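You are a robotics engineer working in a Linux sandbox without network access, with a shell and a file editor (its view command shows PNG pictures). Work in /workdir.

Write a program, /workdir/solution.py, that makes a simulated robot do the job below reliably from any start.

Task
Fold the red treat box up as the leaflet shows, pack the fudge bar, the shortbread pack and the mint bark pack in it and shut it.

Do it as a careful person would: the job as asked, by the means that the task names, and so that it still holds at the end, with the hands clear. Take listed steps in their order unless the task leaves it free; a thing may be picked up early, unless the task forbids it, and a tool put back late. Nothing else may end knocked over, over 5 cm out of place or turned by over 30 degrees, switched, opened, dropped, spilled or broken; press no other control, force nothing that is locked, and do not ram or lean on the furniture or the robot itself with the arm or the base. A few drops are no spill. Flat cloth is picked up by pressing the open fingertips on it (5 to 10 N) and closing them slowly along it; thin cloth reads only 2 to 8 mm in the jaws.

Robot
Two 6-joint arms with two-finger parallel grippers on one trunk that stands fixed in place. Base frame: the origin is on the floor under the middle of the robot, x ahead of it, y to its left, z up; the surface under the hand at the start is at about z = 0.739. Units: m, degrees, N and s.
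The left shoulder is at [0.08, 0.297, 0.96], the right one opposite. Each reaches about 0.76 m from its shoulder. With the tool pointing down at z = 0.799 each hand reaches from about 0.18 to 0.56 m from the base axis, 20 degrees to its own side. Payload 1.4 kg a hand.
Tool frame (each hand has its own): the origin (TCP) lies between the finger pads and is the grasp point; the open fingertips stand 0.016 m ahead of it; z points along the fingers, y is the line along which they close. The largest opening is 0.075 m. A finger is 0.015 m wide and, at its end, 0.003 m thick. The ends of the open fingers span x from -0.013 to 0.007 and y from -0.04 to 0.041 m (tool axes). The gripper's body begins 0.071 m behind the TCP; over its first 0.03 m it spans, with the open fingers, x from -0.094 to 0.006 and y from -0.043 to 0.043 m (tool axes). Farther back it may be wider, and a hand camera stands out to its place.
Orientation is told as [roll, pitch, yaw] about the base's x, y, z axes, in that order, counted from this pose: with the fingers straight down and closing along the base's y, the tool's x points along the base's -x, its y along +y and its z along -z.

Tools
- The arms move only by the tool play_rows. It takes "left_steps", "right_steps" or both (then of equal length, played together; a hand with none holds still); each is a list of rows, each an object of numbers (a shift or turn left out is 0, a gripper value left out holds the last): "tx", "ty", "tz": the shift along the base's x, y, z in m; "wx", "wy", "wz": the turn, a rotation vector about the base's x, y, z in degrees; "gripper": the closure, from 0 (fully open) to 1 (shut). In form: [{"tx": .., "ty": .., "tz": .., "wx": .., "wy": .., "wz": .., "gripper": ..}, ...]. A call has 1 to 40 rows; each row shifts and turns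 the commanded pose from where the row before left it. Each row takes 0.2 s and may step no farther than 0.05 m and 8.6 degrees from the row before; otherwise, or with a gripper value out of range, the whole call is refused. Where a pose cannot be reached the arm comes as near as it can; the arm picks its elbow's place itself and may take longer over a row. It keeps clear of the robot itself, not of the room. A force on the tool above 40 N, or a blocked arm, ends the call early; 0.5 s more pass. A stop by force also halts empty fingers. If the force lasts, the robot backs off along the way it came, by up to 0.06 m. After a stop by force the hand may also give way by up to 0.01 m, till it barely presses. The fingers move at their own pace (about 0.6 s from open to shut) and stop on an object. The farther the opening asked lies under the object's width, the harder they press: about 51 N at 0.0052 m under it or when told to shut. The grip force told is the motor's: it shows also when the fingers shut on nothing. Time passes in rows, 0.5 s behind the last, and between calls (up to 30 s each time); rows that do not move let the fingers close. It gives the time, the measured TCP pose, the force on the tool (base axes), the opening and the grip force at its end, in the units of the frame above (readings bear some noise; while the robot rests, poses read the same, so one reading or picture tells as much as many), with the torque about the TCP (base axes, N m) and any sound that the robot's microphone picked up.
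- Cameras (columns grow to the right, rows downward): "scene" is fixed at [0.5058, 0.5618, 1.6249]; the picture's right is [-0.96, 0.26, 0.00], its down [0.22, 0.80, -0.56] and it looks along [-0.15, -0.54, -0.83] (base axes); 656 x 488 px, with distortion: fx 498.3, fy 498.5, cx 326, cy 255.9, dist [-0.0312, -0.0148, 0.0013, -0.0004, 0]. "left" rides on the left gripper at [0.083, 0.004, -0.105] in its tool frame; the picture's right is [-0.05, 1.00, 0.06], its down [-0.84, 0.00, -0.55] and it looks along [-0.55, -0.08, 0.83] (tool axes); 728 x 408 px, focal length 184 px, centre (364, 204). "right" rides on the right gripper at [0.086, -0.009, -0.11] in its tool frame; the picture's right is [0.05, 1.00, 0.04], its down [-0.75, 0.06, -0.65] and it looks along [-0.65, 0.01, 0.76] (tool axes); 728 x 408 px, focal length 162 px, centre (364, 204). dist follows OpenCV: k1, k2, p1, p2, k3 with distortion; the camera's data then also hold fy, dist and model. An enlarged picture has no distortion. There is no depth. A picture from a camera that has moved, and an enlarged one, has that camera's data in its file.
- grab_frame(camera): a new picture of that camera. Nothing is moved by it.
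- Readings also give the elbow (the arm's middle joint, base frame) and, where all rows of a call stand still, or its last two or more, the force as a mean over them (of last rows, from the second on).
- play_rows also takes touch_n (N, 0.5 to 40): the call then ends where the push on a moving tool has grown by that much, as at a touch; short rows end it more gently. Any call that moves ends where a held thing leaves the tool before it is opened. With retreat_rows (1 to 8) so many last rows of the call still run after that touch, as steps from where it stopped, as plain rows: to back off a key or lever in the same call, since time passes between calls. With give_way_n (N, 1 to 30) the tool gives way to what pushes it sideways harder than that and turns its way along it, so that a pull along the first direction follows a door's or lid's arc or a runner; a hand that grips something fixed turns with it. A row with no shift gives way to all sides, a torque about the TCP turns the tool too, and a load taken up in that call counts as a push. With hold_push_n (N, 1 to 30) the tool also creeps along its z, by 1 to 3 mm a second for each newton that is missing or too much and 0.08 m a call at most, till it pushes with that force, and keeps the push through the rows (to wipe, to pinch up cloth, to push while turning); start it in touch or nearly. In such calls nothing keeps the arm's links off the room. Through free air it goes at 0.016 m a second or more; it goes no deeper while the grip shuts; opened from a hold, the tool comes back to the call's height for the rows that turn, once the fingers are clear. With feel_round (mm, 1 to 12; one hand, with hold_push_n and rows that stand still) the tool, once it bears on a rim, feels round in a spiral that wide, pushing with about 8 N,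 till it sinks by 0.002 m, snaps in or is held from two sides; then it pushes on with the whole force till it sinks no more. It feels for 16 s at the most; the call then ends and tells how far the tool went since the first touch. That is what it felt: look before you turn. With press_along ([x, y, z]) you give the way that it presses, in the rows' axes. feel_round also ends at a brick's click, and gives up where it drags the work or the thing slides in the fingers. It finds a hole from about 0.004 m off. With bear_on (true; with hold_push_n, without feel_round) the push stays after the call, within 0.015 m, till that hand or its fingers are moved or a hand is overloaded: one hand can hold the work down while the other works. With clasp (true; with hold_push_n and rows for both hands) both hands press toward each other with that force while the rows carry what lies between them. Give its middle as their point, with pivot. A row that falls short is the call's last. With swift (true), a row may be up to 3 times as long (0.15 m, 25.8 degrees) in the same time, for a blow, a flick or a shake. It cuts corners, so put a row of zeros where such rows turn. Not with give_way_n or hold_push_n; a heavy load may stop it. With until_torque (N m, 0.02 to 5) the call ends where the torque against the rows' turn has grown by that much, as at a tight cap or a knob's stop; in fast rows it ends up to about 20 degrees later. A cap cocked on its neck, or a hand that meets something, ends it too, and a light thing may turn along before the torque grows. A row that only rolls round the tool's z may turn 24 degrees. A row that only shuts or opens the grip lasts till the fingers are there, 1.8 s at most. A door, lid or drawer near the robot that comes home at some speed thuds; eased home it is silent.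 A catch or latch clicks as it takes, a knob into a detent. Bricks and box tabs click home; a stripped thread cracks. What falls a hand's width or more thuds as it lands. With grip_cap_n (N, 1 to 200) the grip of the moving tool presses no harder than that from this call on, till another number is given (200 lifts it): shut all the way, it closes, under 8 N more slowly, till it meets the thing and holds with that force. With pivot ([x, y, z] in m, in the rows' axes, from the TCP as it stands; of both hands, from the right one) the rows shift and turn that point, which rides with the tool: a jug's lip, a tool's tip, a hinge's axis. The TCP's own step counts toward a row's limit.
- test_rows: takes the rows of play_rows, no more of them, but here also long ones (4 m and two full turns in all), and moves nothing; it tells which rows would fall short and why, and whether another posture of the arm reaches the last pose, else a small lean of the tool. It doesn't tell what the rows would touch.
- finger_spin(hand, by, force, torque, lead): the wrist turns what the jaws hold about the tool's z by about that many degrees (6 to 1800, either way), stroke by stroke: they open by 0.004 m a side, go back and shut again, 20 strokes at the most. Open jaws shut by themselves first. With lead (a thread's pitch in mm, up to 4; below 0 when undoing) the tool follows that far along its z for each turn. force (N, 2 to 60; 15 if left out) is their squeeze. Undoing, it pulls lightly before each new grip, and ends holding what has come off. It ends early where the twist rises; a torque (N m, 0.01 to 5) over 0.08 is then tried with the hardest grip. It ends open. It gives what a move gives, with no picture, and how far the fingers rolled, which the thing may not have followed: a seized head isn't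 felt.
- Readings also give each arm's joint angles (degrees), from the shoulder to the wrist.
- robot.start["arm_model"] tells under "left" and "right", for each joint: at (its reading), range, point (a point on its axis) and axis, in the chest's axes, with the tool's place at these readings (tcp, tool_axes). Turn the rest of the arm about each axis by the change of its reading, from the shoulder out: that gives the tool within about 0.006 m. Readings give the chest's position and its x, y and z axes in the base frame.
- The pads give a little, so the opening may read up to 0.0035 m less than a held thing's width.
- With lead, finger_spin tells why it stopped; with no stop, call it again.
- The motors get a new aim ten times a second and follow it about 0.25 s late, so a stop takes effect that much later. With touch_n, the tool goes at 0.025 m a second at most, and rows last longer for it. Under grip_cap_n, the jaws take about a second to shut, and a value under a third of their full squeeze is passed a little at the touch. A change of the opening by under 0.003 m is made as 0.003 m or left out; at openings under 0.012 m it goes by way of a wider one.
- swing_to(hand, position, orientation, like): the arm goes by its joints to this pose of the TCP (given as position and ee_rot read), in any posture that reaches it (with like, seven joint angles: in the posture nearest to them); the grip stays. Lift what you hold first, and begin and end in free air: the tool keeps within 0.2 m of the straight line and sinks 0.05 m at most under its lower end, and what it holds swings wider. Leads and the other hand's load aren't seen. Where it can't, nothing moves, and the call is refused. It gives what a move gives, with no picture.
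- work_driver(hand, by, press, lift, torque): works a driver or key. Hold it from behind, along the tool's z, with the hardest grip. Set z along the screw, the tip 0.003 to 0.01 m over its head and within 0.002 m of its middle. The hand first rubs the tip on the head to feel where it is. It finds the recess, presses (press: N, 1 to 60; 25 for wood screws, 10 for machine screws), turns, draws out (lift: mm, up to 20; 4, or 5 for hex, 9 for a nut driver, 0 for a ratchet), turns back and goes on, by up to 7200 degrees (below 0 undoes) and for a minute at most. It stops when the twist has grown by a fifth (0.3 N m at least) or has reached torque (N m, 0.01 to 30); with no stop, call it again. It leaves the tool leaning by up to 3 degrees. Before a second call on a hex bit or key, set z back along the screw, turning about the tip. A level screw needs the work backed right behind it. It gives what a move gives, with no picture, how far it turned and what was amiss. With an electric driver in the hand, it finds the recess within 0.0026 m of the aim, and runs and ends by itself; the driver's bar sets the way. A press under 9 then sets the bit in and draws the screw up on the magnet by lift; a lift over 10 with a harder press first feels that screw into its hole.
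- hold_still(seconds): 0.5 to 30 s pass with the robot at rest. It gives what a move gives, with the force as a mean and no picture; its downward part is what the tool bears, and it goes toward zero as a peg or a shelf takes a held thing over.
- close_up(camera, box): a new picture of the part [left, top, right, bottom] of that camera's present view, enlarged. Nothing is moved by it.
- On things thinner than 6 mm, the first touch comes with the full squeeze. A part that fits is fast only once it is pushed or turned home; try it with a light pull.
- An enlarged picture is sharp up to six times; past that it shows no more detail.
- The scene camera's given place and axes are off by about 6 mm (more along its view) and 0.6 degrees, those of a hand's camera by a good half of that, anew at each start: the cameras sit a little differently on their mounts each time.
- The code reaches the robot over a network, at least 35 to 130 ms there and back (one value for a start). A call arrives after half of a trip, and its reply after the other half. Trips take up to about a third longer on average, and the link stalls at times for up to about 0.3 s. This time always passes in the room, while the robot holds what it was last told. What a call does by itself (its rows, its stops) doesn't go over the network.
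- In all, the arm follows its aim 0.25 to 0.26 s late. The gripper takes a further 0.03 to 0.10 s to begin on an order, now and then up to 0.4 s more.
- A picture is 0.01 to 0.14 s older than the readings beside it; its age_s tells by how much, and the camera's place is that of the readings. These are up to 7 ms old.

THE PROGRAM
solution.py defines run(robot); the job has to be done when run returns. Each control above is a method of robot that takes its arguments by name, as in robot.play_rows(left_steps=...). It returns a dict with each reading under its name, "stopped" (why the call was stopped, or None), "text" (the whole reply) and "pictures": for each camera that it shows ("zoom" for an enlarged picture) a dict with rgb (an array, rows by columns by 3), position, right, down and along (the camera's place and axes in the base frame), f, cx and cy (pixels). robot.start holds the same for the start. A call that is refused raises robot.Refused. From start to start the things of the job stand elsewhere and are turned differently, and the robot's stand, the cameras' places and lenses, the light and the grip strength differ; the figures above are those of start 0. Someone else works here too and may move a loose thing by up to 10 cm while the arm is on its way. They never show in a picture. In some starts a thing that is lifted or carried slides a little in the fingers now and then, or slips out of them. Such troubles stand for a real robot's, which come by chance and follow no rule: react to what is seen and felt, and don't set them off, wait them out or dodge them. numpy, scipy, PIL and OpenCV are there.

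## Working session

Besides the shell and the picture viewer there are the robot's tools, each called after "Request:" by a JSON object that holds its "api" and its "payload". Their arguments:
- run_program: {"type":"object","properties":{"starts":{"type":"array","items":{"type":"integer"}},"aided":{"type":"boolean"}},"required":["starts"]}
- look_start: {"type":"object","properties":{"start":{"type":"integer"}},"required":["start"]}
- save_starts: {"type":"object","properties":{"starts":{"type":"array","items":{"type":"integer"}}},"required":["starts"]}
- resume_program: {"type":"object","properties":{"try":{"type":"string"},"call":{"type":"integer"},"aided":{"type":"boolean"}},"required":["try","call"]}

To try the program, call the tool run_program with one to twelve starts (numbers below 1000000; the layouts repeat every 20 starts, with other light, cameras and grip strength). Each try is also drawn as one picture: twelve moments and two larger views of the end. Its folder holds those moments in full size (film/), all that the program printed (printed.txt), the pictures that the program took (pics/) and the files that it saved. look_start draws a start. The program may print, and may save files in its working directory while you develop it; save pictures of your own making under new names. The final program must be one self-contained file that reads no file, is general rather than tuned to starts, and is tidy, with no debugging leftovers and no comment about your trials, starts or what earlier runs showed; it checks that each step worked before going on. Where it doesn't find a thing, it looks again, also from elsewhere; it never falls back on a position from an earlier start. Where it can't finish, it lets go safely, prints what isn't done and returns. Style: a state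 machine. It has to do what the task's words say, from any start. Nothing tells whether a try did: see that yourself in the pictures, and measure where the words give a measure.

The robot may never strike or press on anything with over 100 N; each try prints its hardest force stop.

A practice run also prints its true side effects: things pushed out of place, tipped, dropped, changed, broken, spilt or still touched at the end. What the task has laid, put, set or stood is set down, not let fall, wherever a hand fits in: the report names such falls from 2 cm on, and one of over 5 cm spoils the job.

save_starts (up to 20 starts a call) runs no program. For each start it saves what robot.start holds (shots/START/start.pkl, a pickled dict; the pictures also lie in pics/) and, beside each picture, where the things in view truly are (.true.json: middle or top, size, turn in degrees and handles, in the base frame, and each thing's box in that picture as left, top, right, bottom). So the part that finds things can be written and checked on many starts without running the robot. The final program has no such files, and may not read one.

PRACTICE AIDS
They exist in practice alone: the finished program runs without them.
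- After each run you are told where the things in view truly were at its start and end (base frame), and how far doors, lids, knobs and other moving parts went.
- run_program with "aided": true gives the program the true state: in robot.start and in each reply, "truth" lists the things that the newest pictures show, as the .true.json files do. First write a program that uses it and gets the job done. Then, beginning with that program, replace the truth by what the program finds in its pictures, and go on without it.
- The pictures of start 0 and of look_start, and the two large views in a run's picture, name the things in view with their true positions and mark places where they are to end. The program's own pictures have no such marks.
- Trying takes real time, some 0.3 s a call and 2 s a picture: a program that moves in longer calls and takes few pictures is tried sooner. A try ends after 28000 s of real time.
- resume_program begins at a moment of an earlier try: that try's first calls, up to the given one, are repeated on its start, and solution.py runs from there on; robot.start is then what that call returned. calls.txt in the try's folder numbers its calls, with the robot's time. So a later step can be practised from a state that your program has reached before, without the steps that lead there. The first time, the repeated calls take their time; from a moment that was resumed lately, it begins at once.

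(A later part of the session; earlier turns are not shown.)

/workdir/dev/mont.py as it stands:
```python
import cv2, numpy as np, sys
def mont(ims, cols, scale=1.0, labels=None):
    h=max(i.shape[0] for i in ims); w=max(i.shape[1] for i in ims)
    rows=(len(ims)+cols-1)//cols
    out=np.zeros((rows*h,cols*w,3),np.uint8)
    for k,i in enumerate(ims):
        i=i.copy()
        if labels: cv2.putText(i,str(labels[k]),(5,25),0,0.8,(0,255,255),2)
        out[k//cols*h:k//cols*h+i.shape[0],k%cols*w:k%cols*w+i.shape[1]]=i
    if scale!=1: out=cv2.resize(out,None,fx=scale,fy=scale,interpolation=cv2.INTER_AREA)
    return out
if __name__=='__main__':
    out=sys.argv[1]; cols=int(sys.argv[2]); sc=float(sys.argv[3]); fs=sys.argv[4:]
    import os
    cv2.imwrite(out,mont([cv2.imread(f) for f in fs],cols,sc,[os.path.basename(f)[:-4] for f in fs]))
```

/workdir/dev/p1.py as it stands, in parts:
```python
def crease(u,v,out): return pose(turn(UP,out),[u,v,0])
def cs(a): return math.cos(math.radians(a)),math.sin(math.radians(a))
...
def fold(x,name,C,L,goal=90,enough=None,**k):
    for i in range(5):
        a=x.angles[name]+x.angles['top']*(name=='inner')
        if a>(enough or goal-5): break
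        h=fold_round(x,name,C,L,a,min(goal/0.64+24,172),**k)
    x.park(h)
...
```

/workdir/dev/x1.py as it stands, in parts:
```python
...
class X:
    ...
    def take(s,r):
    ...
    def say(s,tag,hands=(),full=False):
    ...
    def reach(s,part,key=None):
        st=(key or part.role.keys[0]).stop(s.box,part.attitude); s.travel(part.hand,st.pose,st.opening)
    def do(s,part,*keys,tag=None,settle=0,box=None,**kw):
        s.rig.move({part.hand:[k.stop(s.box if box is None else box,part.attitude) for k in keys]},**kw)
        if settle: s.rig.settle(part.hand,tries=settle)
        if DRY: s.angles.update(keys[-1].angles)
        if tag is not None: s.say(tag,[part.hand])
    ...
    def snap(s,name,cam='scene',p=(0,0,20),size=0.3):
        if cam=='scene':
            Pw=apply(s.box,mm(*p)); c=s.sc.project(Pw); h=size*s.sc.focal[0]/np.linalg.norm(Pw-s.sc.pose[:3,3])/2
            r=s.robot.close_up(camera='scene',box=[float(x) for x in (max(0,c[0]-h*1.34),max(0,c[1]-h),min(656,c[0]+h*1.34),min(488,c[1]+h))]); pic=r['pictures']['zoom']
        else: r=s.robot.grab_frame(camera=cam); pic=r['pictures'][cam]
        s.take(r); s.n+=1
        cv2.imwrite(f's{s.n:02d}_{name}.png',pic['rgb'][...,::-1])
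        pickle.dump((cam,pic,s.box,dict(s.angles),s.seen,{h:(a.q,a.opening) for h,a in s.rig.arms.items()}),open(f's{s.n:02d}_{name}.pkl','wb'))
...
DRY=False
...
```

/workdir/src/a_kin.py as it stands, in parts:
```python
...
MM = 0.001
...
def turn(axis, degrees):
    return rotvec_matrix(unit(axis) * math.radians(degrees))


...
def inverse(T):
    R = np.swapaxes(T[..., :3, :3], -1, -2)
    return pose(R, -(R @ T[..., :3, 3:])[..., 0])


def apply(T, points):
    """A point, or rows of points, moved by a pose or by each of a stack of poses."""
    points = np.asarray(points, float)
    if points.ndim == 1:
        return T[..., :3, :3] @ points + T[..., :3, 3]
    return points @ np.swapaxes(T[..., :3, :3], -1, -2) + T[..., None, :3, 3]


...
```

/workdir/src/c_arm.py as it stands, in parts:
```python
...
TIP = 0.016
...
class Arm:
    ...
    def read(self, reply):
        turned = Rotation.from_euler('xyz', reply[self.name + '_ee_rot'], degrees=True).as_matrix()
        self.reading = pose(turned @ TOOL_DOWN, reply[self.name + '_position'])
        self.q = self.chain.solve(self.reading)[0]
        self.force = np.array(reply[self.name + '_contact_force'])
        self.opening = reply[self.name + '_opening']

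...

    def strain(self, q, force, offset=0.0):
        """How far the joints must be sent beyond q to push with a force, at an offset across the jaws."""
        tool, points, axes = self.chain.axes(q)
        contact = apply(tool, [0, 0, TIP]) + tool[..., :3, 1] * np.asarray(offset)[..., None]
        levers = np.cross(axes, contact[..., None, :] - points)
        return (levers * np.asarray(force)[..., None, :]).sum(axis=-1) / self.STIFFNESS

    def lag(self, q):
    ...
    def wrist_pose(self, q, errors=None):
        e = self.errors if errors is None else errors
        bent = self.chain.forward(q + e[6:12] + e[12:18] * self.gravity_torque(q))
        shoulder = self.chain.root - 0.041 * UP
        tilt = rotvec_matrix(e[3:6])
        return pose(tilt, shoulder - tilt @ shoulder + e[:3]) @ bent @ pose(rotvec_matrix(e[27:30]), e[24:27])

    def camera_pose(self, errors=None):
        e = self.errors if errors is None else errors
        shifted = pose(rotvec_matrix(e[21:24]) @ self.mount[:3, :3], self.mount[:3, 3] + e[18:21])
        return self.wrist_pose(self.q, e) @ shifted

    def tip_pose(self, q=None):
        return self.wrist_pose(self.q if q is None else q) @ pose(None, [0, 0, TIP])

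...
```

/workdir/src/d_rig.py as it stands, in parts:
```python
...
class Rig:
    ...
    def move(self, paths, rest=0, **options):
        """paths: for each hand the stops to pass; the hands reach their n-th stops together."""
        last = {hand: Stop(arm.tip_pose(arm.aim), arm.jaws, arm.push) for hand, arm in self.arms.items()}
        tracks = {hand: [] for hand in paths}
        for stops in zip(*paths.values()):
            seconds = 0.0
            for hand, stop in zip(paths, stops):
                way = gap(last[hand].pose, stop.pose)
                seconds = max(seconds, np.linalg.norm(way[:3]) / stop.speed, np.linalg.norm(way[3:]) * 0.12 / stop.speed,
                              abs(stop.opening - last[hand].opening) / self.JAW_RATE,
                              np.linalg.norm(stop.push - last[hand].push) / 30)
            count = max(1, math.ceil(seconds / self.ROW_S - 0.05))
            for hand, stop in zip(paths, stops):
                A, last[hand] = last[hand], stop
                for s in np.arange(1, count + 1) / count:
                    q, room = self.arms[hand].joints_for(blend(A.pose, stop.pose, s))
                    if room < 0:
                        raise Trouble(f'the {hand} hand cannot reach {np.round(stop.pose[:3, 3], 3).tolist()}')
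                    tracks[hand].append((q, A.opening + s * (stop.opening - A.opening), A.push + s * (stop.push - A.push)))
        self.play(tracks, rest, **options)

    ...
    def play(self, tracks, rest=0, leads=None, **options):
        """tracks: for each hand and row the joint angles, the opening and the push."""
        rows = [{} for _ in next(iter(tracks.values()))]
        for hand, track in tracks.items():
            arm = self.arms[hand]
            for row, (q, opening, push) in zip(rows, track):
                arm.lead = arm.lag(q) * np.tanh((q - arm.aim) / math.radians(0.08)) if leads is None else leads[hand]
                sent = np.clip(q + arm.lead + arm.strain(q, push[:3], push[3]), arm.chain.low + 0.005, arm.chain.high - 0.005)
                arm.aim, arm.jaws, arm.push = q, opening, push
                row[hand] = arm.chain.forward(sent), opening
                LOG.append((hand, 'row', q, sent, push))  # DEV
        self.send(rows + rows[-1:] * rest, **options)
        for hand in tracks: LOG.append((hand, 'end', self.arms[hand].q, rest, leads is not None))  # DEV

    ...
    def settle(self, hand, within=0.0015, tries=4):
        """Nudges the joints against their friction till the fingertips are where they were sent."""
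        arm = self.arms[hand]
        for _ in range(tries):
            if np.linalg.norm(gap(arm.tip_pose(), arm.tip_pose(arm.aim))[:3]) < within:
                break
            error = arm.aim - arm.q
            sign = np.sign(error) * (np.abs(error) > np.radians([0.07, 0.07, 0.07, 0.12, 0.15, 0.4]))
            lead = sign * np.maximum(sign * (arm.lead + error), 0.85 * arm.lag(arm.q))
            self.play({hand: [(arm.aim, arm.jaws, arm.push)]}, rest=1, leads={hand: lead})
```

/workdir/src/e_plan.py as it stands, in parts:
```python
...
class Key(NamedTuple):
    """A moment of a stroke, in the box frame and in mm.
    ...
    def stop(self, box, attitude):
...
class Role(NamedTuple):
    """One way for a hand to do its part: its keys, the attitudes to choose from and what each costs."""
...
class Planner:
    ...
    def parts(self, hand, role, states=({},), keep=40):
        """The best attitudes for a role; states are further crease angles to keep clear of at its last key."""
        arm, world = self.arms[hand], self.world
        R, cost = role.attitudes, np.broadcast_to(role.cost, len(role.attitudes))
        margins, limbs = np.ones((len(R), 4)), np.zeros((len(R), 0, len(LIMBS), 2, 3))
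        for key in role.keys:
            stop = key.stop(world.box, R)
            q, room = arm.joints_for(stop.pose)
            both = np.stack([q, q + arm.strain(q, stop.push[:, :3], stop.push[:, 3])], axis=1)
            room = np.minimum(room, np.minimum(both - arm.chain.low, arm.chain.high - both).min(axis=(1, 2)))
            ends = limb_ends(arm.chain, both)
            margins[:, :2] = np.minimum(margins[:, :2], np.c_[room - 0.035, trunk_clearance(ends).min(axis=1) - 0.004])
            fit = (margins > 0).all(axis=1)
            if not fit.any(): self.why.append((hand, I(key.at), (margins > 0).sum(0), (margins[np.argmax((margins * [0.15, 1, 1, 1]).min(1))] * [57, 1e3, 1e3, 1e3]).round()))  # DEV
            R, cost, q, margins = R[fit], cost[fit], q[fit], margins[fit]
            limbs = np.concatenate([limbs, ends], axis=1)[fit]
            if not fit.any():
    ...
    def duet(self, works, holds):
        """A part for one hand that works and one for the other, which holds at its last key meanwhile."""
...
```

```bash
cd /workdir && cat dev/x1.py dev/p1.py dev/p2.py dev/go.sh dev/show.sh; for f in dev/e1[0-3].py; do echo "## $f"; cat $f; done
```

```text
import pickle, json, collections, time
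np.set_printoptions(precision=1, suppress=True, linewidth=200)
OUT=open('out.txt','w')
def P(*a): print(' '.join(' '.join(str(x).split()) for x in a),file=OUT,flush=True)
def I(v): return '('+' '.join('%d'%round(k) for k in v)+')'
TN={'front wall':'front','wall top':'top','inner wall':'inner','back wall':'back','lid':'lid','lid flap':'flap'}
for a_,s_ in (('right','+'),('left','-')):
    TN.update({a_+' side':'side'+s_,a_+' front ear':'front ear'+s_,a_+' back ear':'back ear'+s_,a_+' lid wing':'wing'+s_})
def tool(z,x=None,y=None):
    z=unit(z)
    if x is None: x=np.cross(y,z)
    x=unit(np.asarray(x,float)-z*(z@x)); return np.c_[x,np.cross(z,x),z]
def mm(*a): return np.array(a,float)*MM
class X:
    def __init__(s,robot):
        st=robot.start; s.robot=robot; s.angles=collections.defaultdict(float); s.box=None; s.tilt=0; s.packs={}; s.shown={}; s.keep={}
        if 'RES' in globals():
            robot.start=START0; s.rig=Rig(robot); robot.start=st
            s.rig.reply=r=robot.hold_still(seconds=0.5); D=pickle.loads(RES); s.angles.update(D['angles']); s.box=D['box']; s.keep=D['keep']; s.packs=D['packs']
            for h,a in s.rig.arms.items(): a.read(r); a.commanded,a.aim,a.jaws,a.push=D[h]
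        else: s.rig=Rig(robot)
        for h in HANDS: s.rig.arms[h].errors=np.array(CAL[h][0])
        s.sc=View(START0['pictures']['scene']); s.take(st); s.n=0; s.arms=s.rig.arms
        s.table=Block(pose(None,[0.5,0,0.7385-0.1]),np.array([1,1,0.1])); s.planner=Planner(s.arms,s)
    def obstacles(s): return [Block(pose(turn(UP,2),[0.72,0.13,0.87]),mm(70,190,140))]+[Block(T,mm(51,21,10)) for T in s.packs.values()]
    def take(s,r):
        T={t['name']:t for t in r.get('truth',[])}; s.seen=[]
        for n,t in T.items():
            if n[14:] in TN: s.angles[TN[n[14:]]]=t['now']; s.seen.append(TN[n[14:]])
            if n in('fudge bar','shortbread pack','mint bark pack'): s.packs[n]=pose(turn(UP,t['yaw']),t['centre'])
        if 'red treat box' in T:
            t=T['red treat box']; s.box=pose(turn(UP,t['yaw']),t['centre']); s.tilt=t['tilt']
            K={'front wall':(0,-91.6),'back wall':(0,91.6),'left side':(-86.5,0),'right side':(86.5,0)}
            if abs(s.angles['back'])<2: K['lid']=(0,140.7)
            if abs(s.angles['back'])<2 and abs(s.angles['lid'])<2: K.update({'lid flap':(0,313.8),'left lid wing':(-82.1,227.6),'right lid wing':(82.1,227.6)})
            K={k:v for k,v in K.items() if 'red treat box '+k in T}
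            if len(K)>=2:
                A=np.array([(0,0)]+list(K.values()))*MM; Bq=np.array([t['centre'][:2]]+[T['red treat box '+k]['pivot'][:2] for k in K])
                a0=A-A.mean(0);b0=Bq-Bq.mean(0); R=turn(UP,np.degrees(np.arctan2((a0[:,0]*b0[:,1]-a0[:,1]*b0[:,0]).sum(),(a0*b0).sum())))
                s.box=pose(R,np.r_[Bq.mean(0)-R[:2,:2]@A.mean(0),0.74])
            s.box[2,3]=0.74
    def say(s,tag,hands=(),full=False):
        s.take(s.rig.reply); B=s.box
        o=[f"{tag}"]
        for h in hands:
            a=s.rig.arms[h]; o+=[h[0].upper()+I(apply(inverse(B),a.tip_pose()[:3,3])*1000),'e'+I(B[:3,:3].T@gap(a.tip_pose(a.aim),a.tip_pose())[:3]*1000),'F'+I(B[:3,:3].T@a.force)]+['o%.1f/%.0fN'%(a.opening*1000,s.rig.reply[h+'_gripper_force'])]*int(0.001<a.opening<0.073)
        o+=['box'+I(np.r_[B[:2,3]*1000,np.degrees(np.arctan2(B[1,0],B[0,0]))])]+[f'tilt{s.tilt}']*(s.tilt!=0)
        for k,v in s.angles.items():
            if abs(v-s.shown.get(k,0))>1.4 or (full and abs(v)>1): o.append(f"{k}={v:.0f}"+('' if k in s.seen else '?')); s.shown[k]=v
        P(*o)
    def travel(s,h,T,opening):
        q,room=s.arms[h].joints_for(T)
        if room<0: raise Trouble('no IK %s'%np.degrees(q))
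        s.rig.swing(h,s.planner.route(h,q,opening),opening)
    def park(s,h): s.travel(h,pose(turn([0,1,0],-20)@TOOL_DOWN,[0.27,0.50,0.93] if h=='left' else [0.36,-0.45,0.95]),s.arms[h].jaws)
    def reach(s,part,key=None):
        st=(key or part.role.keys[0]).stop(s.box,part.attitude); s.travel(part.hand,st.pose,st.opening)
    def do(s,part,*keys,tag=None,settle=0,box=None,**kw):
        s.rig.move({part.hand:[k.stop(s.box if box is None else box,part.attitude) for k in keys]},**kw)
        if settle: s.rig.settle(part.hand,tries=settle)
        if DRY: s.angles.update(keys[-1].angles)
        if tag is not None: s.say(tag,[part.hand])
    def duet(s,w,h=None,hands=HANDS,quiet=False):
        t=time.time(); s.planner.why=[]
        try: r=s.planner.duet(w,h) if h else [s.planner.solo(w,hands)]
        except Trouble:
            for y in s.planner.why[:12]: P('plan why',*y)
            raise
        if quiet: return r
        P('plan %.1fs'%(time.time()-t),*[f'{p.hand} at{I(p.role.keys[-1].at)} z{I(p.attitude[:,2]*100)} x{I(p.attitude[:,0]*100)} {p.merit:.1f};' for p in r]); return r
    def snap(s,name,cam='scene',p=(0,0,20),size=0.3):
        if cam=='scene':
            Pw=apply(s.box,mm(*p)); c=s.sc.project(Pw); h=size*s.sc.focal[0]/np.linalg.norm(Pw-s.sc.pose[:3,3])/2
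            r=s.robot.close_up(camera='scene',box=[float(x) for x in (max(0,c[0]-h*1.34),max(0,c[1]-h),min(656,c[0]+h*1.34),min(488,c[1]+h))]); pic=r['pictures']['zoom']
        else: r=s.robot.grab_frame(camera=cam); pic=r['pictures'][cam]
        s.take(r); s.n+=1
        cv2.imwrite(f's{s.n:02d}_{name}.png',pic['rgb'][...,::-1])
        pickle.dump((cam,pic,s.box,dict(s.angles),s.seen,{h:(a.q,a.opening) for h,a in s.rig.arms.items()}),open(f's{s.n:02d}_{name}.pkl','wb'))
    def mark(s,name):
        pickle.dump({'t':s.rig.reply['time'],'angles':dict(s.angles),'box':s.box,'keep':s.keep,'packs':s.packs,**{h:(a.commanded,a.aim,a.jaws,a.push) for h,a in s.rig.arms.items()}},open(f'mark_{name}.pkl','wb'))
DRY=False
def run(robot):
    x=X(robot)
    try: main(x)
    except Trouble as e:
        P('TROUBLE',e)
        if DRY: raise
        x.say('at',HANDS,True); x.snap('trouble')
    pickle.dump(LOG,open('log.pkl','wb'))

def crease(u,v,out): return pose(turn(UP,out),[u,v,0])
def cs(a): return math.cos(math.radians(a)),math.sin(math.radians(a))
HOLD=attitudes((0,15,30,42))
def holds(points,force=22):
    return [Role([Key((u,v,75)),Key((u,v,10)),Key((u,v,2),force=(0,0,-force),speed=0.02)],HOLD,c+3*(1+HOLD[:,2,2])) for u,v,c in points]
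def hold(x,part):
    k=part.role.keys; x.reach(part); x.do(part,k[1],k[2]._replace(force=(0,0,-3)),k[2],tag='hold')
def unhold(x,part):
    k=part.role.keys; x.do(part,k[2]._replace(force=(0,0,0)),k[1],k[0])
STEP=False; CAPS=(12,4)
def fold_round(x,name,C,L,a0,top,T=36,dmax=99):
    Rc=C[:3,:3]; out=Rc[:,0]; d=min(69-L*cs(a0)[0]-1.5*cs(a0)[1],L+1,dmax); flat=a0<7; t0=-3 if flat else -1
    Pr,Pin,cap=(22,6,CAPS[0]) if flat else (22,6,CAPS[1]); slip=np.zeros(3); B=x.box.copy()
    def key(z,f=(0,0),tilt=t0,th=a0,speed=0.04,w=75,sq=0):
        return Key(apply(C,[-d,0,z])+slip,w,Rc@[f[0],0,f[1]],turn(-Rc[:,1],tilt),out,{name:th},speed,sq)
    def ends(d):
        t=min(top,86+T) if d*cs(T)[1]<17 else min(top,T+math.degrees(math.acos(-min(1,(d*cs(T)[0]-2)/L))))
        return t,(d*cs(t)[1]+3)/cs(t-T)[1] if t>90+T else d*cs(T)[0]+L*cs(t-T)[0]+1.5
    top1,w_end=ends(d)
    h=L*cs(a0-t0)[1]-d*cs(t0)[1]
    def strut(t):
        th=t+math.degrees(math.asin(min(1,(h+d*cs(t)[1])/L))); w=np.clip(d*cs(t)[0]+L*cs(th-t)[0],w_end,75)
        return key(1.5,(-Pin,-Pr),t,th,0.02 if a0<35 else 0.04,w,min(12,w-w_end))
    down=[key(62,tilt=5),key(8,speed=0.08),key(1.5,(0,-3),speed=0.02),key(1.5,(0,-Pr)),key(1.5,(-Pin,-Pr))]
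    up=[strut(t) for t in (t0,T/2,T)]
    R=np.array([tool([0,0,-1],y=sg*out)@turn([0,1,0],-l) for sg in (1,-1) for l in (0,10,20,30)])
    work,=x.duet([Role([down[0],down[-1],up[-1],key(1.5,(-4,-Pr),T,top1,w=w_end)],R,np.tile([0,0.5,1.5,4],2),(name,'inner','top'))],quiet=a0>2)
    arm=x.arms[work.hand]; log=[]
    def inner(B=B):
        M=inverse(B)@arm.tip_pose(); return (M[:3,3]-M[:3,1]*np.sign(M[:3,1]@out)*arm.opening/2)/MM*[1,1,0]
    def tilt(): M=inverse(B)@arm.tip_pose(); return math.degrees(math.asin(M[2,1]*np.sign(M[:3,1]@out)))
    def note():
        x.take(x.rig.reply); log.append('%.0f/%.0f:%.0f t%.0f d%.0f b%.0f'%(arm.opening/MM,x.rig.reply[work.hand+'_gripper_force'],x.angles[name]+x.angles['top']*(name=='inner'),tilt(),(C[:3,3]-inner(x.box))@out,(inverse(B)@x.box)[:3,3]@out/MM))
    x.reach(work); x.do(work,down[1],settle=2)
    try:
        log.append('%.0f'%((C[:3,3]-inner())@out)); x.do(work,*down[2:4],box=B); p0=inner(); log[-1]+=',%.0f'%((C[:3,3]-p0)@out)
        x.do(work,up[0]._replace(force=down[3].force),grip_cap_n=cap,rest=4,box=B); x.do(work,up[0],box=B); note()
        ks=[strut(t) for t in np.linspace(t0,T,10)]; dt=(T-t0)/9; secs=np.array([dt/12+j.opening-k.opening for j,k in zip(ks,ks[1:])]); secs=np.maximum(1,np.floor(secs/secs.sum()*(43 if a0<30 else 20)))*0.2
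        x.do(work,*[k._replace(speed=math.radians(dt)*0.12/s_) for k,s_ in zip(ks[1:],secs)],box=B); note()
        last=1
        while (w_end+2)*MM<arm.opening<last-0.002 and up[-1].angles[name]-T>38:
            slip=inner()-p0; last=arm.opening; top1,w_end=ends(d-slip@out)
            w=max(last/MM-12,w_end); x.do(work,key(1.5,(-6,-Pr),T,top1,w=w+2,sq=4),rest=3,box=B,grip_cap_n=18 if last<(d*cs(T)[0]+20)*MM else cap); note()
    except Trouble as e: log.append('STOP')
    slip=inner()-p0; t=tilt()
    w=arm.opening/MM; x.do(work,key(1.5,(0,0),t,w=w),key(4,(0,0),t,w=w+3),key(5,tilt=8,speed=0.04),key(62,tilt=8,speed=0.08),grip_cap_n=200,box=B)
    x.say(f'd{d:.0f} w{w_end:.0f} '+' | '.join(log))
    if DRY: x.angles[name]=min(0.64*(top-18),a0*2+18)
    return work.hand
def fold(x,name,C,L,goal=90,enough=None,**k):
    for i in range(5):
        a=x.angles[name]+x.angles['top']*(name=='inner')
        if a>(enough or goal-5): break
        h=fold_round(x,name,C,L,a,min(goal/0.64+24,172),**k)
    x.park(h)
PUSH=attitudes((0,12,24,36))
def drag(x,goal,name='side-',v=60):
    D=inverse(x.box)@pose(turn(UP,goal[2]),[goal[0],goal[1],x.box[2,3]]); B=x.box.copy()
    F=panel_poses(x.angles)[name]; sg=1 if name[-1]=='+' else -1
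    def key(s,r,w,lift=0,speed=0.06):
        T=blend(np.eye(4),D,s); return Key(apply(T@F,mm(sg*(86.5+r),v,0))/MM+UP*lift,w,turned=T[:3,:3],speed=speed)
    k=[key(0,75,30),key(0,28,30),key(0,28,0),key(0,28,0,3),key(0.5,28,0,3),key(1,28,0,3),key(1,28,0),key(1,28,30),key(1,75,30)]
    R=np.array([F[:3,:3]@tool([-sg,0,0],y=[0,0,s_])@turn([0,1,0],l) for s_ in (1,-1) for l in (0,15,-15,30,-30)])
    work,=x.duet([Role([k[0],k[1],k[5],k[-1]],R,np.tile([0,1,1,3,3],2),tuple(PANELS))])
    x.reach(work); x.do(work,k[1],settle=1); x.do(work,k[2],grip_cap_n=200,rest=2,tag='grip'); x.do(work,*k[3:7],box=B,tag='dragged'); x.do(work,*k[7:],box=B,tag='free')
    if DRY: x.box=B@D; x.robot.start['truth'].clear()
    x.park(work.hand)

def grips(x,vs=(-60,0,60),sides='+-',lean=0):
    roles=[]
    for sd in sides:
        name='side'+sd; sg=int(sd+'1'); w=min(75,22+2*49*abs(cs(x.angles[name]+lean)[0]))
        R=np.array([tool([0,0,-1],y=[s_,0,0])@turn([0,1,0],l) for s_ in (1,-1) for l in (0,15,-15,30,-30,-45)])
        for v in vs:
            def key(r,w,f=0,l=lean): T=turn([0,sg,0],l); return Key([sg*86.5,v,0]+T[:,2]*r,w,(0,0,-f),T,angles={} if w else {name:90-l})
            roles.append(Role([key(75,w),key(24,w),key(24,0),key(24,0,12,-3),key(24,0,12)],R,np.tile([0,0.5,0.5,2,2,4],2),(name,'front ear'+sd,'back ear'+sd),90))
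    return roles
def take(x,part):
    k=part.role.keys; x.reach(part); x.do(part,k[1],settle=2); B=x.box.copy(); x.do(part,k[2],grip_cap_n=200,rest=3); x.do(part,k[-1],box=B,tag='grip'); x.keep['hold']=(part.hand,k[0].stop(B,part.attitude).pose,k[0].opening*MM)
def let_go(x):
    h,T,w=x.keep['hold']; a=x.arms[h]; T=a.tip_pose(a.aim); x.rig.move({h:[Stop(T,0),Stop(T,0.06),Stop(pose(None,UP*0.05)@T,0.06)]},grip_cap_n=200); x.park(h)
def ear(x,name,top=155,F=1.5):
    su=int(name[-1]+'1'); sv=-1 if name[0]=='f' else 1; a0=x.angles[name]
    def key(a,up=0,now=None,speed=0.05,f=0):
        M=panel_poses({**x.angles,name:a})[name]; return Key(apply(M,mm(su*113,sv*128,-6))/MM+UP*up,force=M[:3,2]*f,angles={name:a if now is None else now},speed=speed)
    arc=[key(a,f=F*a/top) for a in np.linspace(a0,top,7)]; k=[key(a0-35,45,a0),key(a0-35,0,a0)]+arc+[key(115),key(85),key(68,0,90),key(68,45,90)]
    n=panel_poses({**x.angles,name:top})[name][:3,2]; o=overhang(PUSH,unit(n*[1,1,0])); ok=o<12
    work,hd=x.duet([Role(k[:2]+arc[3::3]+k[-1:],PUSH[ok],(4*(1+PUSH[:,2,2]))[ok],(name,))],[r for sd in '+-' for r in grips(x,(-sv*60,0),sd,90-x.angles['side'+sd])])
    take(x,hd); x.reach(work); B=x.box.copy(); x.do(work,*k[1:9],rest=1,tag='top'); x.do(work,*k[9:],box=B); x.angles[name]=78; x.park(work.hand); let_go(x); x.say('rest')
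def wall_point(th,b,r,w=0): return apply(panel_poses({'front':th,'top':b/2,'inner':b/2})['inner'],mm(0,-147.5-r,w))/MM
def front(x,u=0):
    b0=x.angles['top']+x.angles['inner']; th0=x.angles['front']; U=np.array([u,0,0])
    def key(p,t=-28,w=0,f=(0,0),th=0,b=0,speed=0.03,sq=0): return Key(p+U,w,(0,*f),turn([-1,0,0],t),(0,-1,0),{'front':th,'top':b/2,'inner':b/2},speed,sq)
    def at(v,z,**k): return key(np.array([0,v,z],float),**k)
    def face(th,b,r,**k): return key(wall_point(th,b,r,-4),th=th,b=b,**k)
    e=wall_point(0,b0,47,-1.5); down=[at(e[1]-25,e[2]+25,b=b0,t=-36),at(e[1]-8,0,b=b0,t=-36)]
    rise=[at(e[1]+10,0,t=-36,f=(2,0),b=b0),face(8,b0+12,32,t=-36,f=(2,1)),face(20,b0+24,30,t=-36,f=(2,1.5)),face(40,b0+20,28,t=-34,f=(1.5,0.7)),face(60,b0+18,28,t=-30,f=(1.5,0.3)),face(78,b0+18,28,f=(1.5,0))]
    b1=b0+20; over=[face(90,b1+5,28,f=(1.5,0)),face(90,b1+25,28,f=(3,-2))]
    roll=[face(90,max(b1+10,80),28,w=34,f=(2,-3)),face(90,105,31,w=42,f=(1.5,-3)),face(90,125,33,w=40,t=-22,f=(1,-3)),face(90,150,34,w=28,t=-10,f=(0,-3)),key(np.array([0,-83.,16]),0,10,th=90,b=180,sq=10)]
    free=[key(np.array([0,-75.,16]),0,26,th=90,b=180),key(np.array([0,-75.,75]),0,26,th=90,b=180,speed=0.06)]
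    R=np.array([tool([0,0,-1],y=[0,sg,0])@turn([0,1,0],-l) for sg in (1,-1) for l in (0,10,20)])
    work,hd=x.duet([Role([down[0],down[1],rise[-1],roll[1],roll[-1],free[-1]],R,np.tile([0,0.5,1.5],2),('front','top','inner','front ear+','front ear-'),70)],grips(x,(60,20),min('+-',key=lambda s:x.angles['side'+s]),12))
    take(x,hd); x.reach(work); B=x.box.copy(); x.do(work,down[1],settle=2,tag='down')
    for k in rise: x.do(work,k,box=B,tag='rise')
    x.do(hd,hd.role.keys[3],box=B,tag='upright')
    for k in over: x.do(work,k,box=B,tag='over')
    for k in roll[:-1]: x.do(work,k,box=B,tag='roll')
    x.snap('roll',hd.hand)
    x.do(work,roll[-1],box=B,rest=4,tag='pinch'); x.do(work,*free,box=B); x.park(work.hand); let_go(x); x.say('rest',full=True)
#!/bin/bash
cd /workdir; python3 dev/mk.py "$@"; python3 dev/dry.py 2>&1 | grep -E '^plan|^call|^Trouble|^dry|Error|line .* in run' | cut -c1-200
#!/bin/bash
cd /workdir; R=$(ls -d runs/* | tail -1); echo $R; cat $R/out.txt; ls $R/s[0-9]*.png >/dev/null 2>&1 && python3 dev/mont.py dev/a.png ${1:-3} ${2:-0.7} $R/s[0-9]*.png; true
## dev/e10.py

def main(x):
    for h in HANDS: x.park(h)
    fold(x,'side-',crease(-86.5,0,180),49,goal=92,enough=87)
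    x.mark('far')
    drag(x,(0.405,0.0,-180))
    fold(x,'side+',crease(86.5,-30,0),49,goal=92,enough=87,T=34)
    x.snap('end'); x.mark('sides')
## dev/e11.py

def trial(x,hand,name,C,L,R,tilt,Pin=6,cap=11,press=24,top=13,tag=0):
    Rc=C[:3,:3]; out=Rc[:,0]; d=68-L; a=x.arms[hand]; a0=x.angles[name]; B=x.box.copy()
    def key(z,f=(0,0),tilt=tilt,speed=0.03,w=75): return Key(apply(C,[-d,0,z]),w,Rc@[f[0],0,f[1]],turn(-Rc[:,1],tilt),out,{},speed)
    wk=Part(hand,R,None,0,None)
    def st():
        x.take(x.rig.reply); T=inverse(pose(Rc,C[:3,3]*MM))@inverse(x.box)@a.tip_pose(); y=T[:3,1]*np.sign(T[0,1]); p=T[:3,3]*1000-y*a.opening*500
        return 't%.1f d%.0f z%.0f o%.1f/%.0f a%.0f|'%(math.degrees(math.asin(y[2])),-p[0],p[2],a.opening*1000,x.rig.reply[hand+'_gripper_force'],x.angles[name])
    def go(*ks,w=None,**kw): x.rig.move({hand:[k.stop(x.box,R)._replace(**({'opening':w*MM} if w else {})) for k in ks]},**kw)
    try:
        x.reach(wk,key(20)); x.do(wk,key(8),settle=2); go(key(1.5,(0,-3),speed=0.02),key(1.5,(0,-press)),key(1.5,(-Pin,-press))); o=[st()]
        go(key(1.5,(-Pin,-press),w=68),w=56,grip_cap_n=cap,rest=4); o.append(st())
        go(key(1.5,(-Pin,-press),tilt=top*0.72-2.5,w=68),w=56,rest=1); o.append(st())
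        go(key(1.5,(0,-press),tilt=top*0.72-2.5),key(1.5,(0,0),tilt=top*0.72-2.5),key(20))
    except Trouble as e: o=[str(e)]; go(key(20))
    P(name,tilt,tag,'xz%.1f'%R[2,0],':',*o,I((x.box[:2,3]-B[:2,3])*1000))
def run(robot):
    x=X(robot); x.say('start')
    for h in HANDS: x.park(h)
    for l in (-30,-15,15,30): trial(x,'right','wing-',crease(-82.2,240,180),40.6,turn([1,0,0],l)@tool([0,0,-1],x=[0,1,0]),-3,tag=l)
    for t in (-1,-3,-5,-7): trial(x,'right','flap',crease(0,313.8,90),40.2,tool([0,0,-1],x=[1,0,0]),t)
    for l in (-15,15,30): trial(x,"right","flap",crease(-40,313.8,90),40.2,turn([0,1,0],l)@tool([0,0,-1],x=[1,0,0]),-3,tag=l)
    x.park('right')
    x.say('end')
## dev/e12.py
def probe(x,h,tag):
    a=x.arms[h]; q0=a.aim.copy(); r=[]
    for sg in (1,-1):
        x.rig.play({h:[(q0-sg*np.radians(d),a.jaws,np.zeros(4)) for d in (1.5,3,4,3.5,3,2.5,2,1.5,1,0.5,0)]},rest=1); r.append(np.degrees(a.aim-a.q))
    P(tag,h,'bias',(r[0]+r[1])/2,'under',(r[0]-r[1])/2)
def main(x):
    for h in HANDS:
        probe(x,h,'before'); a=x.arms[h]; T=a.commanded
        r=x.robot.swing_to(hand=h,position=T[:3,3].tolist(),orientation=Rotation.from_matrix(T[:3,:3]@TOOL_DOWN).as_euler('xyz',degrees=True).tolist())
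        if h=='left': P([l for l in r['text'].split('\n') if not l.startswith(('left_','right_','chest'))]); P([l for l in x.rig.reply['text'].split('\n') if not l.startswith(('left_','right_','chest'))]); P(x.robot.test_rows(left_steps=[{'tx':0.01}])['text'][:400])
        probe(x,h,'after')
## dev/e13.py

def main(x):
    front(x); x.snap('front',p=(0,-80,30),size=0.25); x.mark('front')
```

```bash
cd /workdir && cp dev/e12.py dev/probe.py && cat > dev/e12.py <<'EOF'

CAPS=(12,9)
def main(x):
    x.snap('begin',p=(0,200,0),size=0.3)
    fold(x,'wing-',crease(-82.2,240,180),40.6,goal=100,enough=88)
    fold(x,'wing+',crease(82.2,240,0),40.6,goal=100,enough=88)
    x.snap('end',p=(0,200,0),size=0.3)
EOF
dev/go.sh p1,p2,e12 043 sides; cat dev/mk.py dev/dry.py
```

```text
/workdir/runs/043_start1 ['131 279.6 s play_rows\n']
dry ok
plan 0.0s right at(-54 240 2) z(0 0 -100) x(0 -100 0) -0.0;
plan 0.0s right at(54 240 2) z(0 0 -100) x(0 -100 0) -0.0;
import sys,glob,pickle,json,numpy as np
src=''.join(open(f).read() for f in sorted(glob.glob('/workdir/src/[a-f]*.py')))
st=pickle.load(open('/workdir/shots/1/start.pkl','rb')); st.pop('text')
for p in st['pictures'].values():
    sh=p['rgb'].shape
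    for k in list(p): p[k]=p[k].tolist() if isinstance(p[k],np.ndarray) and k!='rgb' else p[k]
    p['rgb']=f'@@np.zeros({sh},np.uint8)@@'
src+=open('/workdir/dev/calvals.py').read()+'START0='+repr(st).replace("'@@",'').replace("@@'",'')+'\n'
if len(sys.argv)>2:
    R=glob.glob(f'/workdir/runs/{sys.argv[2]}*')[0]; b=open(f'{R}/mark_{sys.argv[3]}.pkl','rb').read(); m=pickle.loads(b); src+='RES='+repr(b)+'\n'
    print(R,[l for l in open(R+'/calls.txt') if abs(float(l.split()[1])-m['t'])<0.11 and 'play' in l])
src+=open('/workdir/dev/x1.py').read()
for e in sys.argv[1].split(','): src+=open(f'/workdir/dev/{e}.py').read()
open('/workdir/solution.py','w').write(src)
"dry run of solution.py (experiments): kinematics and clearance only"
import pickle,os,sys,numpy as np
os.makedirs('/tmp/dry',exist_ok=True); os.chdir('/tmp/dry'); G={'__name__':'__main__'}; exec(compile(open('/workdir/solution.py').read(),'/workdir/solution.py','exec'),G); os.chdir('/tmp/dry')
from scipy.spatial.transform import Rotation
class R:
    def __init__(s):
        s.start=pickle.load(open('/workdir/shots/1/start.pkl','rb')); s.start['truth']=[{'name':'red treat box','centre':[0.365,0.037,0.74],'yaw':-179,'tilt':0}]
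        s.A={h:G['Arm'](h,s.start) for h in G['HANDS']}; s.T={h:pickle.loads(G['RES'])[h][0] if 'RES' in G else a.reading.copy() for h,a in s.A.items()}; s.n=0; s.w=[9,9,9]
    def play_rows(s,**k):
        s.n+=1; w=[9,9,9]
        for i in range(max(len(k.get(h+'_steps',[])) for h in s.T)):
            for h in s.T:
                if h+'_steps' in k:
                    r=k[h+'_steps'][i]; s.T[h][:3,3]+=[r.get(a,0) for a in('tx','ty','tz')]; s.T[h][:3,:3]=G['rotvec_matrix'](np.radians([r.get(a,0) for a in('wx','wy','wz')]))@s.T[h][:3,:3]
            Q={h:s.A[h].chain.solve(s.T[h]) for h in s.T}; E=[G['limb_ends'](s.A[h].chain,Q[h][0]) for h in s.T]
            w=np.minimum(w,[min(q[1] for q in Q.values()),G['arms_clearance'](*E),min(G['trunk_clearance'](e) for e in E)])
        if w[0]<0.02 or w[1]<0.01 or w[2]<0.003: print('call',s.n,'room %.1f deg arms %.0f trunk %.0f'%(w[0]*57.3,w[1]*1000,w[2]*1000))
        r=dict(s.start,stopped=None,text='time')
        for h,T in s.T.items(): r[h+'_position']=T[:3,3].tolist(); r[h+'_ee_rot']=Rotation.from_matrix(T[:3,:3]@G['TOOL_DOWN']).as_euler('xyz',degrees=True).tolist()
        return r
    Refused=KeyError
    def swing_to(s,**k): return s.hold_still()
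    def hold_still(s,**k): return s.play_rows(left_steps=[{}])
    def close_up(s,**k): return {'pictures':{'zoom':s.start['pictures']['scene']}}
    def grab_frame(s,**k): return s.start
_read=G['Arm'].read
def read(a,r):
    _read(a,r)
    if hasattr(a,'jaws'): a.q=a.aim; a.opening=a.jaws
G['Arm'].read=read
r_=R(); G['DRY']=True
if 'RES' in G: r_.start['truth']=[]
try: G['run'](r_); print('dry ok')
finally: print(*[l for l in open('/tmp/dry/out.txt') if l.startswith('plan')],sep='',end='')
```

Request:
{"api": "resume_program", "payload": {"try": "043_start1", "call": 131, "aided": true}}

```text
start 1: the program ran to its end; ended at 453 s after 80 calls; force stops 0; side effects: treat box lid is still touched; treat box right dust is still touched; picture: runs/050_start1/film.png
truly, at the start (base frame, m): red treat box middle [0.365, 0.037, 0.74], turned -179.0 degrees; fudge bar middle [0.206, 0.441, 0.749], turned -117.0 degrees; red treat box inside top [0.365, 0.035, 0.742], turned -179.0 degrees; shortbread pack middle [0.525, 0.138, 0.748], turned -92.0 degrees; mint bark pack middle [0.586, -0.322, 0.748], turned 9.0 degrees; red treat box wall top middle [0.363, 0.181, 0.74], turned to -0.0 degrees (shut 90.0, open 0.0); red treat box front wall middle [0.363, 0.153, 0.74], turned to -0.0 degrees (shut 90.0, open 0.0); red treat box inner wall middle [0.362, 0.208, 0.74], turned to 0.0 degrees (shut 90.0, open 0.0); red treat box right front ear middle [0.252, 0.153, 0.74], turned to -0.0 degrees (shut 90.0, open 0.0); red treat box left front ear middle [0.474, 0.156, 0.74], turned to -0.0 degrees (shut 90.0, open 0.0); red treat box right back ear middle [0.255, -0.081, 0.74], turned to 0.0 degrees (shut 90.0, open 0.0); red treat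 box right side middle [0.253, 0.035, 0.74], turned to 0.0 degrees (shut 90.0, open 0.0); red treat box back wall middle [0.366, -0.08, 0.74], turned to -0.0 degrees (shut 90.0, open 0.0); red treat box left side middle [0.476, 0.038, 0.74], turned to 0.0 degrees (shut 90.0, open 0.0); red treat box right lid wing middle [0.267, -0.195, 0.74], turned to 0.0 degrees (shut 90.0, open 0.0); red treat box lid middle [0.368, -0.191, 0.74], turned to 0.0 degrees (shut 90.0, open 0.0)
truly, at the end (base frame, m): red treat box middle [0.421, 0.007, 0.74], turned -177.0 degrees; fudge bar middle [0.206, 0.441, 0.749], turned -117.0 degrees; red treat box inside top [0.421, 0.005, 0.742], turned -177.0 degrees; shortbread pack middle [0.545, 0.138, 0.748], turned -97.0 degrees; mint bark pack middle [0.586, -0.322, 0.748], turned 9.0 degrees; red treat box right lid wing middle [0.366, -0.227, 0.753], turned to 137.3 degrees (shut 90.0, open 0.0); red treat box lid middle [0.434, -0.22, 0.74], turned to 0.0 degrees (shut 90.0, open 0.0); red treat box lid flap middle [0.44, -0.326, 0.74], turned to 0.1 degrees (shut 90.0, open 0.0); red treat box right back ear middle [0.338, -0.114, 0.764], turned to 0.9 degrees (shut 90.0, open 0.0); red treat box back wall middle [0.428, -0.109, 0.74], turned to -0.0 degrees (shut 90.0, open 0.0); red treat box left lid wing middle [0.516, -0.219, 0.759], turned to 89.3 degrees (shut 90.0, open 0.0); red treat box left back ear middle [0.523, -0.102, 0.764], turned to -15.4 degrees (shut 90.0, open 0.0); red treat box right side middle [0.331, 0.002, 0.765], turned to 80.5 degrees (shut 90.0, open 0.0); red treat box left side middle [0.509, 0.012, 0.765], turned to 86.5 degrees (shut 90.0, open 0.0); red treat box right front ear middle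 [0.325, 0.119, 0.764], turned to 0.9 degrees (shut 90.0, open 0.0); red treat box front wall middle [0.415, 0.123, 0.74], turned to 0.0 degrees (shut 90.0, open 0.0)
truly, parts that move: red treat box wall top turns from 90 (shut) to 0 (open) degrees: -0 at the start, -0 to -0 on the way, -0 at the end; red treat box front wall turns from 90 (shut) to 0 (open) degrees: -0 at the start, -0 to -0 on the way, 0 at the end; red treat box inner wall turns from 90 (shut) to 0 (open) degrees: 0 at the start, 0 to 0 on the way, -0 at the end; red treat box right front ear turns from 90 (shut) to 0 (open) degrees: -0 at the start, -0 to 0.9 on the way, 0.9 at the end; red treat box left front ear turns from 90 (shut) to 0 (open) degrees: -0 at the start, -10.7 to -0 on the way, -10.7 at the end; red treat box right back ear turns from 90 (shut) to 0 (open) degrees: 0 at the start, 0 to 0.9 on the way, 0.9 at the end; red treat box right side turns from 90 (shut) to 0 (open) degrees: 0 at the start, 0 to 81.1 on the way, 80.5 at the end; red treat box back wall turns from 90 (shut) to 0 (open) degrees: -0 at the start, -0.1 to -0 on the way, -0 at the end
```

```bash
cd /workdir && dev/show.sh 2 0.8
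```

```text
runs/050_start1
plan 0.0s right at(-54 240 2) z(0 0 -100) x(0 -100 0) -0.0;
d28 w27 29,31 | 64/14:1 t-3 d28 b0 | 46/0:19 t39 d24 b-1 box(425 4 179) front ear-=-8 side+=81 side-=87 back ear-=-16 wing-=19
NOTE ['stopped in row 38 (right hand): the held thing left the tool; the comm']
NOTE ['stopped in row 2 (right hand): the held thing left the tool; the comma']
d30 w24 29,34 | 70/12:21 t-2 d38 b0 | 35/5:65 t39 d9 b-10 | 35/16:65 t39 d9 b-10 box(409 3 178) front ear-=-11 wing-=36
d35 w13 33,38 | 57/4:60 t-3 d42 b0 | 18/0:154 t36 d48 b0 | 11/0:163 t39 d44 b-0 box(409 3 178) wing-=90
plan 0.0s right at(54 240 2) z(0 0 -100) x(0 100 0) -0.0;
d28 w27 30,21 | 64/8:0 t-2 d24 b1 | 48/0:12 t38 d21 b1 box(409 3 179) wing+=12
d29 w23 31,22 | 63/11:13 t-0 d24 b0 | 42/1:55 t38 d8 b-3 | 36/16:49 t40 d2 b-4 | 36/15:49 t40 d2 b-4 box(414 6 -179) wing+=28
d32 w25 33,23 | 58/13:30 t-0 d23 b-0 | 33/8:71 t40 d3 b-4 | 27/13:76 t39 d3 b-4 box(421 7 -177) wing+=40
TROUBLE the right hand cannot reach [0.378, -0.237, 0.745]
at L(119 -501 183) e(-4 0 -7) F(1 0 0) R(65 243 4) e(13 2 -3) F(9 -2 13) o11.4/3N box(421 7 -177) front ear-=-11? side+=80 side-=86 wing+=137 back ear-=-15 wing-=89
```

```bash
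cd /workdir
python3 - <<'EOF'
import re
p='/workdir/src/c_arm.py'; s=open(p).read()
s=s.replace('''    def strain(self, q, force, offset=0.0):
        """How far the joints must be sent beyond q to push with a force, at an offset across the jaws."""
        tool, points, axes = self.chain.axes(q)
        contact = apply(tool, [0, 0, TIP]) + tool[..., :3, 1] * np.asarray(offset)[..., None]
        levers = np.cross(axes, contact[..., None, :] - points)
        return (levers * np.asarray(force)[..., None, :]).sum(axis=-1) / self.STIFFNESS
''','''    def push_torque(self, q, push):
        """Joint torques for a push: a force and its offset across the jaws."""
        tool, points, axes = self.chain.axes(q)
        contact = apply(tool, [0, 0, TIP]) + tool[..., :3, 1] * push[..., 3:]
        return (np.cross(axes, contact[..., None, :] - points) * push[..., None, :3]).sum(axis=-1)

    def strain(self, q, push):
        """How far the joints must be sent beyond q for a push."""
        return self.push_torque(q, push) * (1 / self.STIFFNESS + self.ERROR_MEAN[12:18])

    def loaded(self):
        """The joint readings less what the links give under the present push."""
        return self.q - self.push_torque(self.q, self.push) * self.ERROR_MEAN[12:18]
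''')
s=s.replace("return self.wrist_pose(self.q, e) @ shifted","return self.wrist_pose(self.loaded(), e) @ shifted").replace("self.wrist_pose(self.q if q is None else q)","self.wrist_pose(self.loaded() if q is None else q)")
open(p,'w').write(s)
p='/workdir/src/d_rig.py'; s=open(p).read()
s=s.replace("arm.strain(q, push[:3], push[3])","arm.strain(q, push)").replace("error = arm.aim - arm.q","error = arm.aim - arm.loaded()").replace("if room < 0:\n                        raise","if room < -0.06:\n                        raise")
open(p,'w').write(s)
p='/workdir/src/e_plan.py'; s=open(p).read()
s=s.replace("arm.strain(q, stop.push[:, :3], stop.push[:, 3])","arm.strain(q, stop.push)")
open(p,'w').write(s)
p='/workdir/dev/p1.py'; s=open(p).read()
a=s.index('STEP=False'); b=s.index('def fold(x')
s=s[:a]+'''MARGIN=2.5; PIN=3
def fold_round(x,name,C,L,a0,top,T=36,dmax=99):
    Rc=C[:3,:3]; out=Rc[:,0]; d=d0=min(69-L*cs(a0)[0]-1.5*cs(a0)[1],L+1,dmax); flat=a0<7; t0=-3 if flat else -1
    Pr,Pin=(22,6) if flat else (22,PIN); slip=np.zeros(3); B=x.box.copy()
    def key(z,f=(0,0),tilt=t0,th=a0,speed=0.04,w=75,sq=0):
        return Key(apply(C,[-d0,0,z])+slip,w,Rc@[f[0],0,f[1]],turn(-Rc[:,1],tilt),out,{name:th},speed,sq)
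    def ends(d):
        t=min(top,86+T) if d*cs(T)[1]<17 else min(top,T+math.degrees(math.acos(-min(1,(d*cs(T)[0]-2)/L))))
        return t,(d*cs(t)[1]+3)/cs(t-T)[1] if t>90+T else d*cs(T)[0]+L*cs(t-T)[0]+1.5
    def strut(t,sq=0):
        h=L*cs(a0-t0)[1]-d*cs(t0)[1]; ph=min(math.degrees(math.asin(min(1,(h+d*cs(t)[1])/L))),max(70,a0))
        return key(1.5,(-Pin,-Pr),t,t+ph,0.02,min(75,d*cs(t)[0]+L*cs(ph)[0]+1.5*cs(ph)[1]),sq)
    top1,w_end=ends(d)
    down=[key(62,tilt=5),key(8,speed=0.08),key(1.5,(0,-3),speed=0.02),key(1.5,(0,-Pr)),key(1.5,(-Pin,-Pr))]
    R=np.array([tool([0,0,-1],y=sg*out)@turn([0,1,0],-l) for sg in (1,-1) for l in (0,10,20,30)])
    work,=x.duet([Role([down[0],down[-1],strut(T),key(1.5,(-4,-Pr),T,top1,w=w_end)],R,np.tile([0,0.5,1.5,4],2),(name,'inner','top'))],quiet=a0>2)
    arm=x.arms[work.hand]; log=[]
    def inner(B=B):
        M=inverse(B)@arm.tip_pose(); return (M[:3,3]-M[:3,1]*np.sign(M[:3,1]@out)*arm.opening/2)/MM*[1,1,0]
    def tilt(): M=inverse(B)@arm.tip_pose(); return math.degrees(math.asin(M[2,1]*np.sign(M[:3,1]@out)))
    def note():
        x.take(x.rig.reply); log.append('%.0f/%.0f:%.0f t%.0f d%.0f b%.0f'%(arm.opening/MM,x.rig.reply[work.hand+'_gripper_force'],x.angles[name]+x.angles['top']*(name=='inner'),tilt(),(C[:3,3]-inner(x.box))@out,(inverse(B)@x.box)[:3,3]@out/MM))
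    x.reach(work); x.do(work,down[1],settle=2); p0=inner()
    try:
        log.append('%.0f'%((C[:3,3]-inner())@out)); x.do(work,*down[2:4],box=B); p0=inner(); log[-1]+=',%.0f'%((C[:3,3]-p0)@out)
        x.do(work,strut(t0,12)._replace(force=down[3].force),grip_cap_n=12 if flat else 4,rest=4 if flat else 7,box=B)
        if flat:
            x.do(work,strut(t0,12),box=B); note()
            ks=[strut(t,12) for t in np.linspace(t0,T,10)]; dt=(T-t0)/9; secs=np.array([dt/12+j.opening-k.opening for j,k in zip(ks,ks[1:])]); secs=np.maximum(1,np.floor(secs/secs.sum()*43))*0.2
            x.do(work,*[k._replace(speed=math.radians(dt)*0.12/s_) for k,s_ in zip(ks[1:],secs)],box=B); note()
        else:
            note()
            if not DRY: d=d+arm.opening/MM+0.5-strut(t0).opening
            arm.jaws=arm.opening
            x.do(work,*[strut(t,MARGIN) for t in np.linspace(t0,T,7)[1:]],box=B,grip_cap_n=200); note()
            last=1; d1=d; p1=inner(); top1,w_end=ends(d)
            while (w_end+2)*MM<arm.opening<last-0.002 and strut(T).angles[name]-T>48:
                slip=inner()-p1; last=arm.opening; top1,w_end=ends(d1-slip@out)
                w=max(last/MM-12,w_end); x.do(work,key(1.5,(-Pin-1,-Pr),T,top1,w=w,sq=1),rest=3,box=B,grip_cap_n=18); note()
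    except Trouble as e: log.append('STOP')
    slip=inner()-p0; t=min(T,tilt())
    w=arm.opening/MM; x.do(work,key(1.5,(0,0),t,w=w),key(4,(0,0),t,w=w+3),key(5,tilt=8,speed=0.04),key(62,tilt=8,speed=0.08),grip_cap_n=200,box=B)
    x.say(f'd{d0:.0f}>{d:.0f} w{w_end:.0f} '+' | '.join(log))
    if DRY: x.angles[name]=min(0.64*(top-18),a0*2+18)
    return work.hand
'''+s[b:]
open(p,'w').write(s)
EOF
cat > dev/e12.py <<'EOF'

def main(x):
    fold(x,'wing+',crease(82.2,240,0),40.6,goal=100,enough=88)
    fold(x,'wing-',crease(-82.2,240,180),40.6,goal=100,enough=88)
    fold(x,'flap',crease(0,313.8,90),40.2,goal=104,enough=94)
    x.snap('end',p=(0,200,0),size=0.3)
EOF
dev/go.sh p1,p2,e12 043 sides
```

```text
/workdir/runs/043_start1 ['131 279.6 s play_rows\n']
dry ok
plan 0.0s right at(54 240 2) z(0 0 -100) x(0 -100 0) -0.0;
plan 0.0s right at(-54 240 2) z(0 0 -100) x(0 -100 0) -0.0;
plan 0.0s right at(0 285 2) z(-17 0 -98) x(98 0 -17) -0.6;
```

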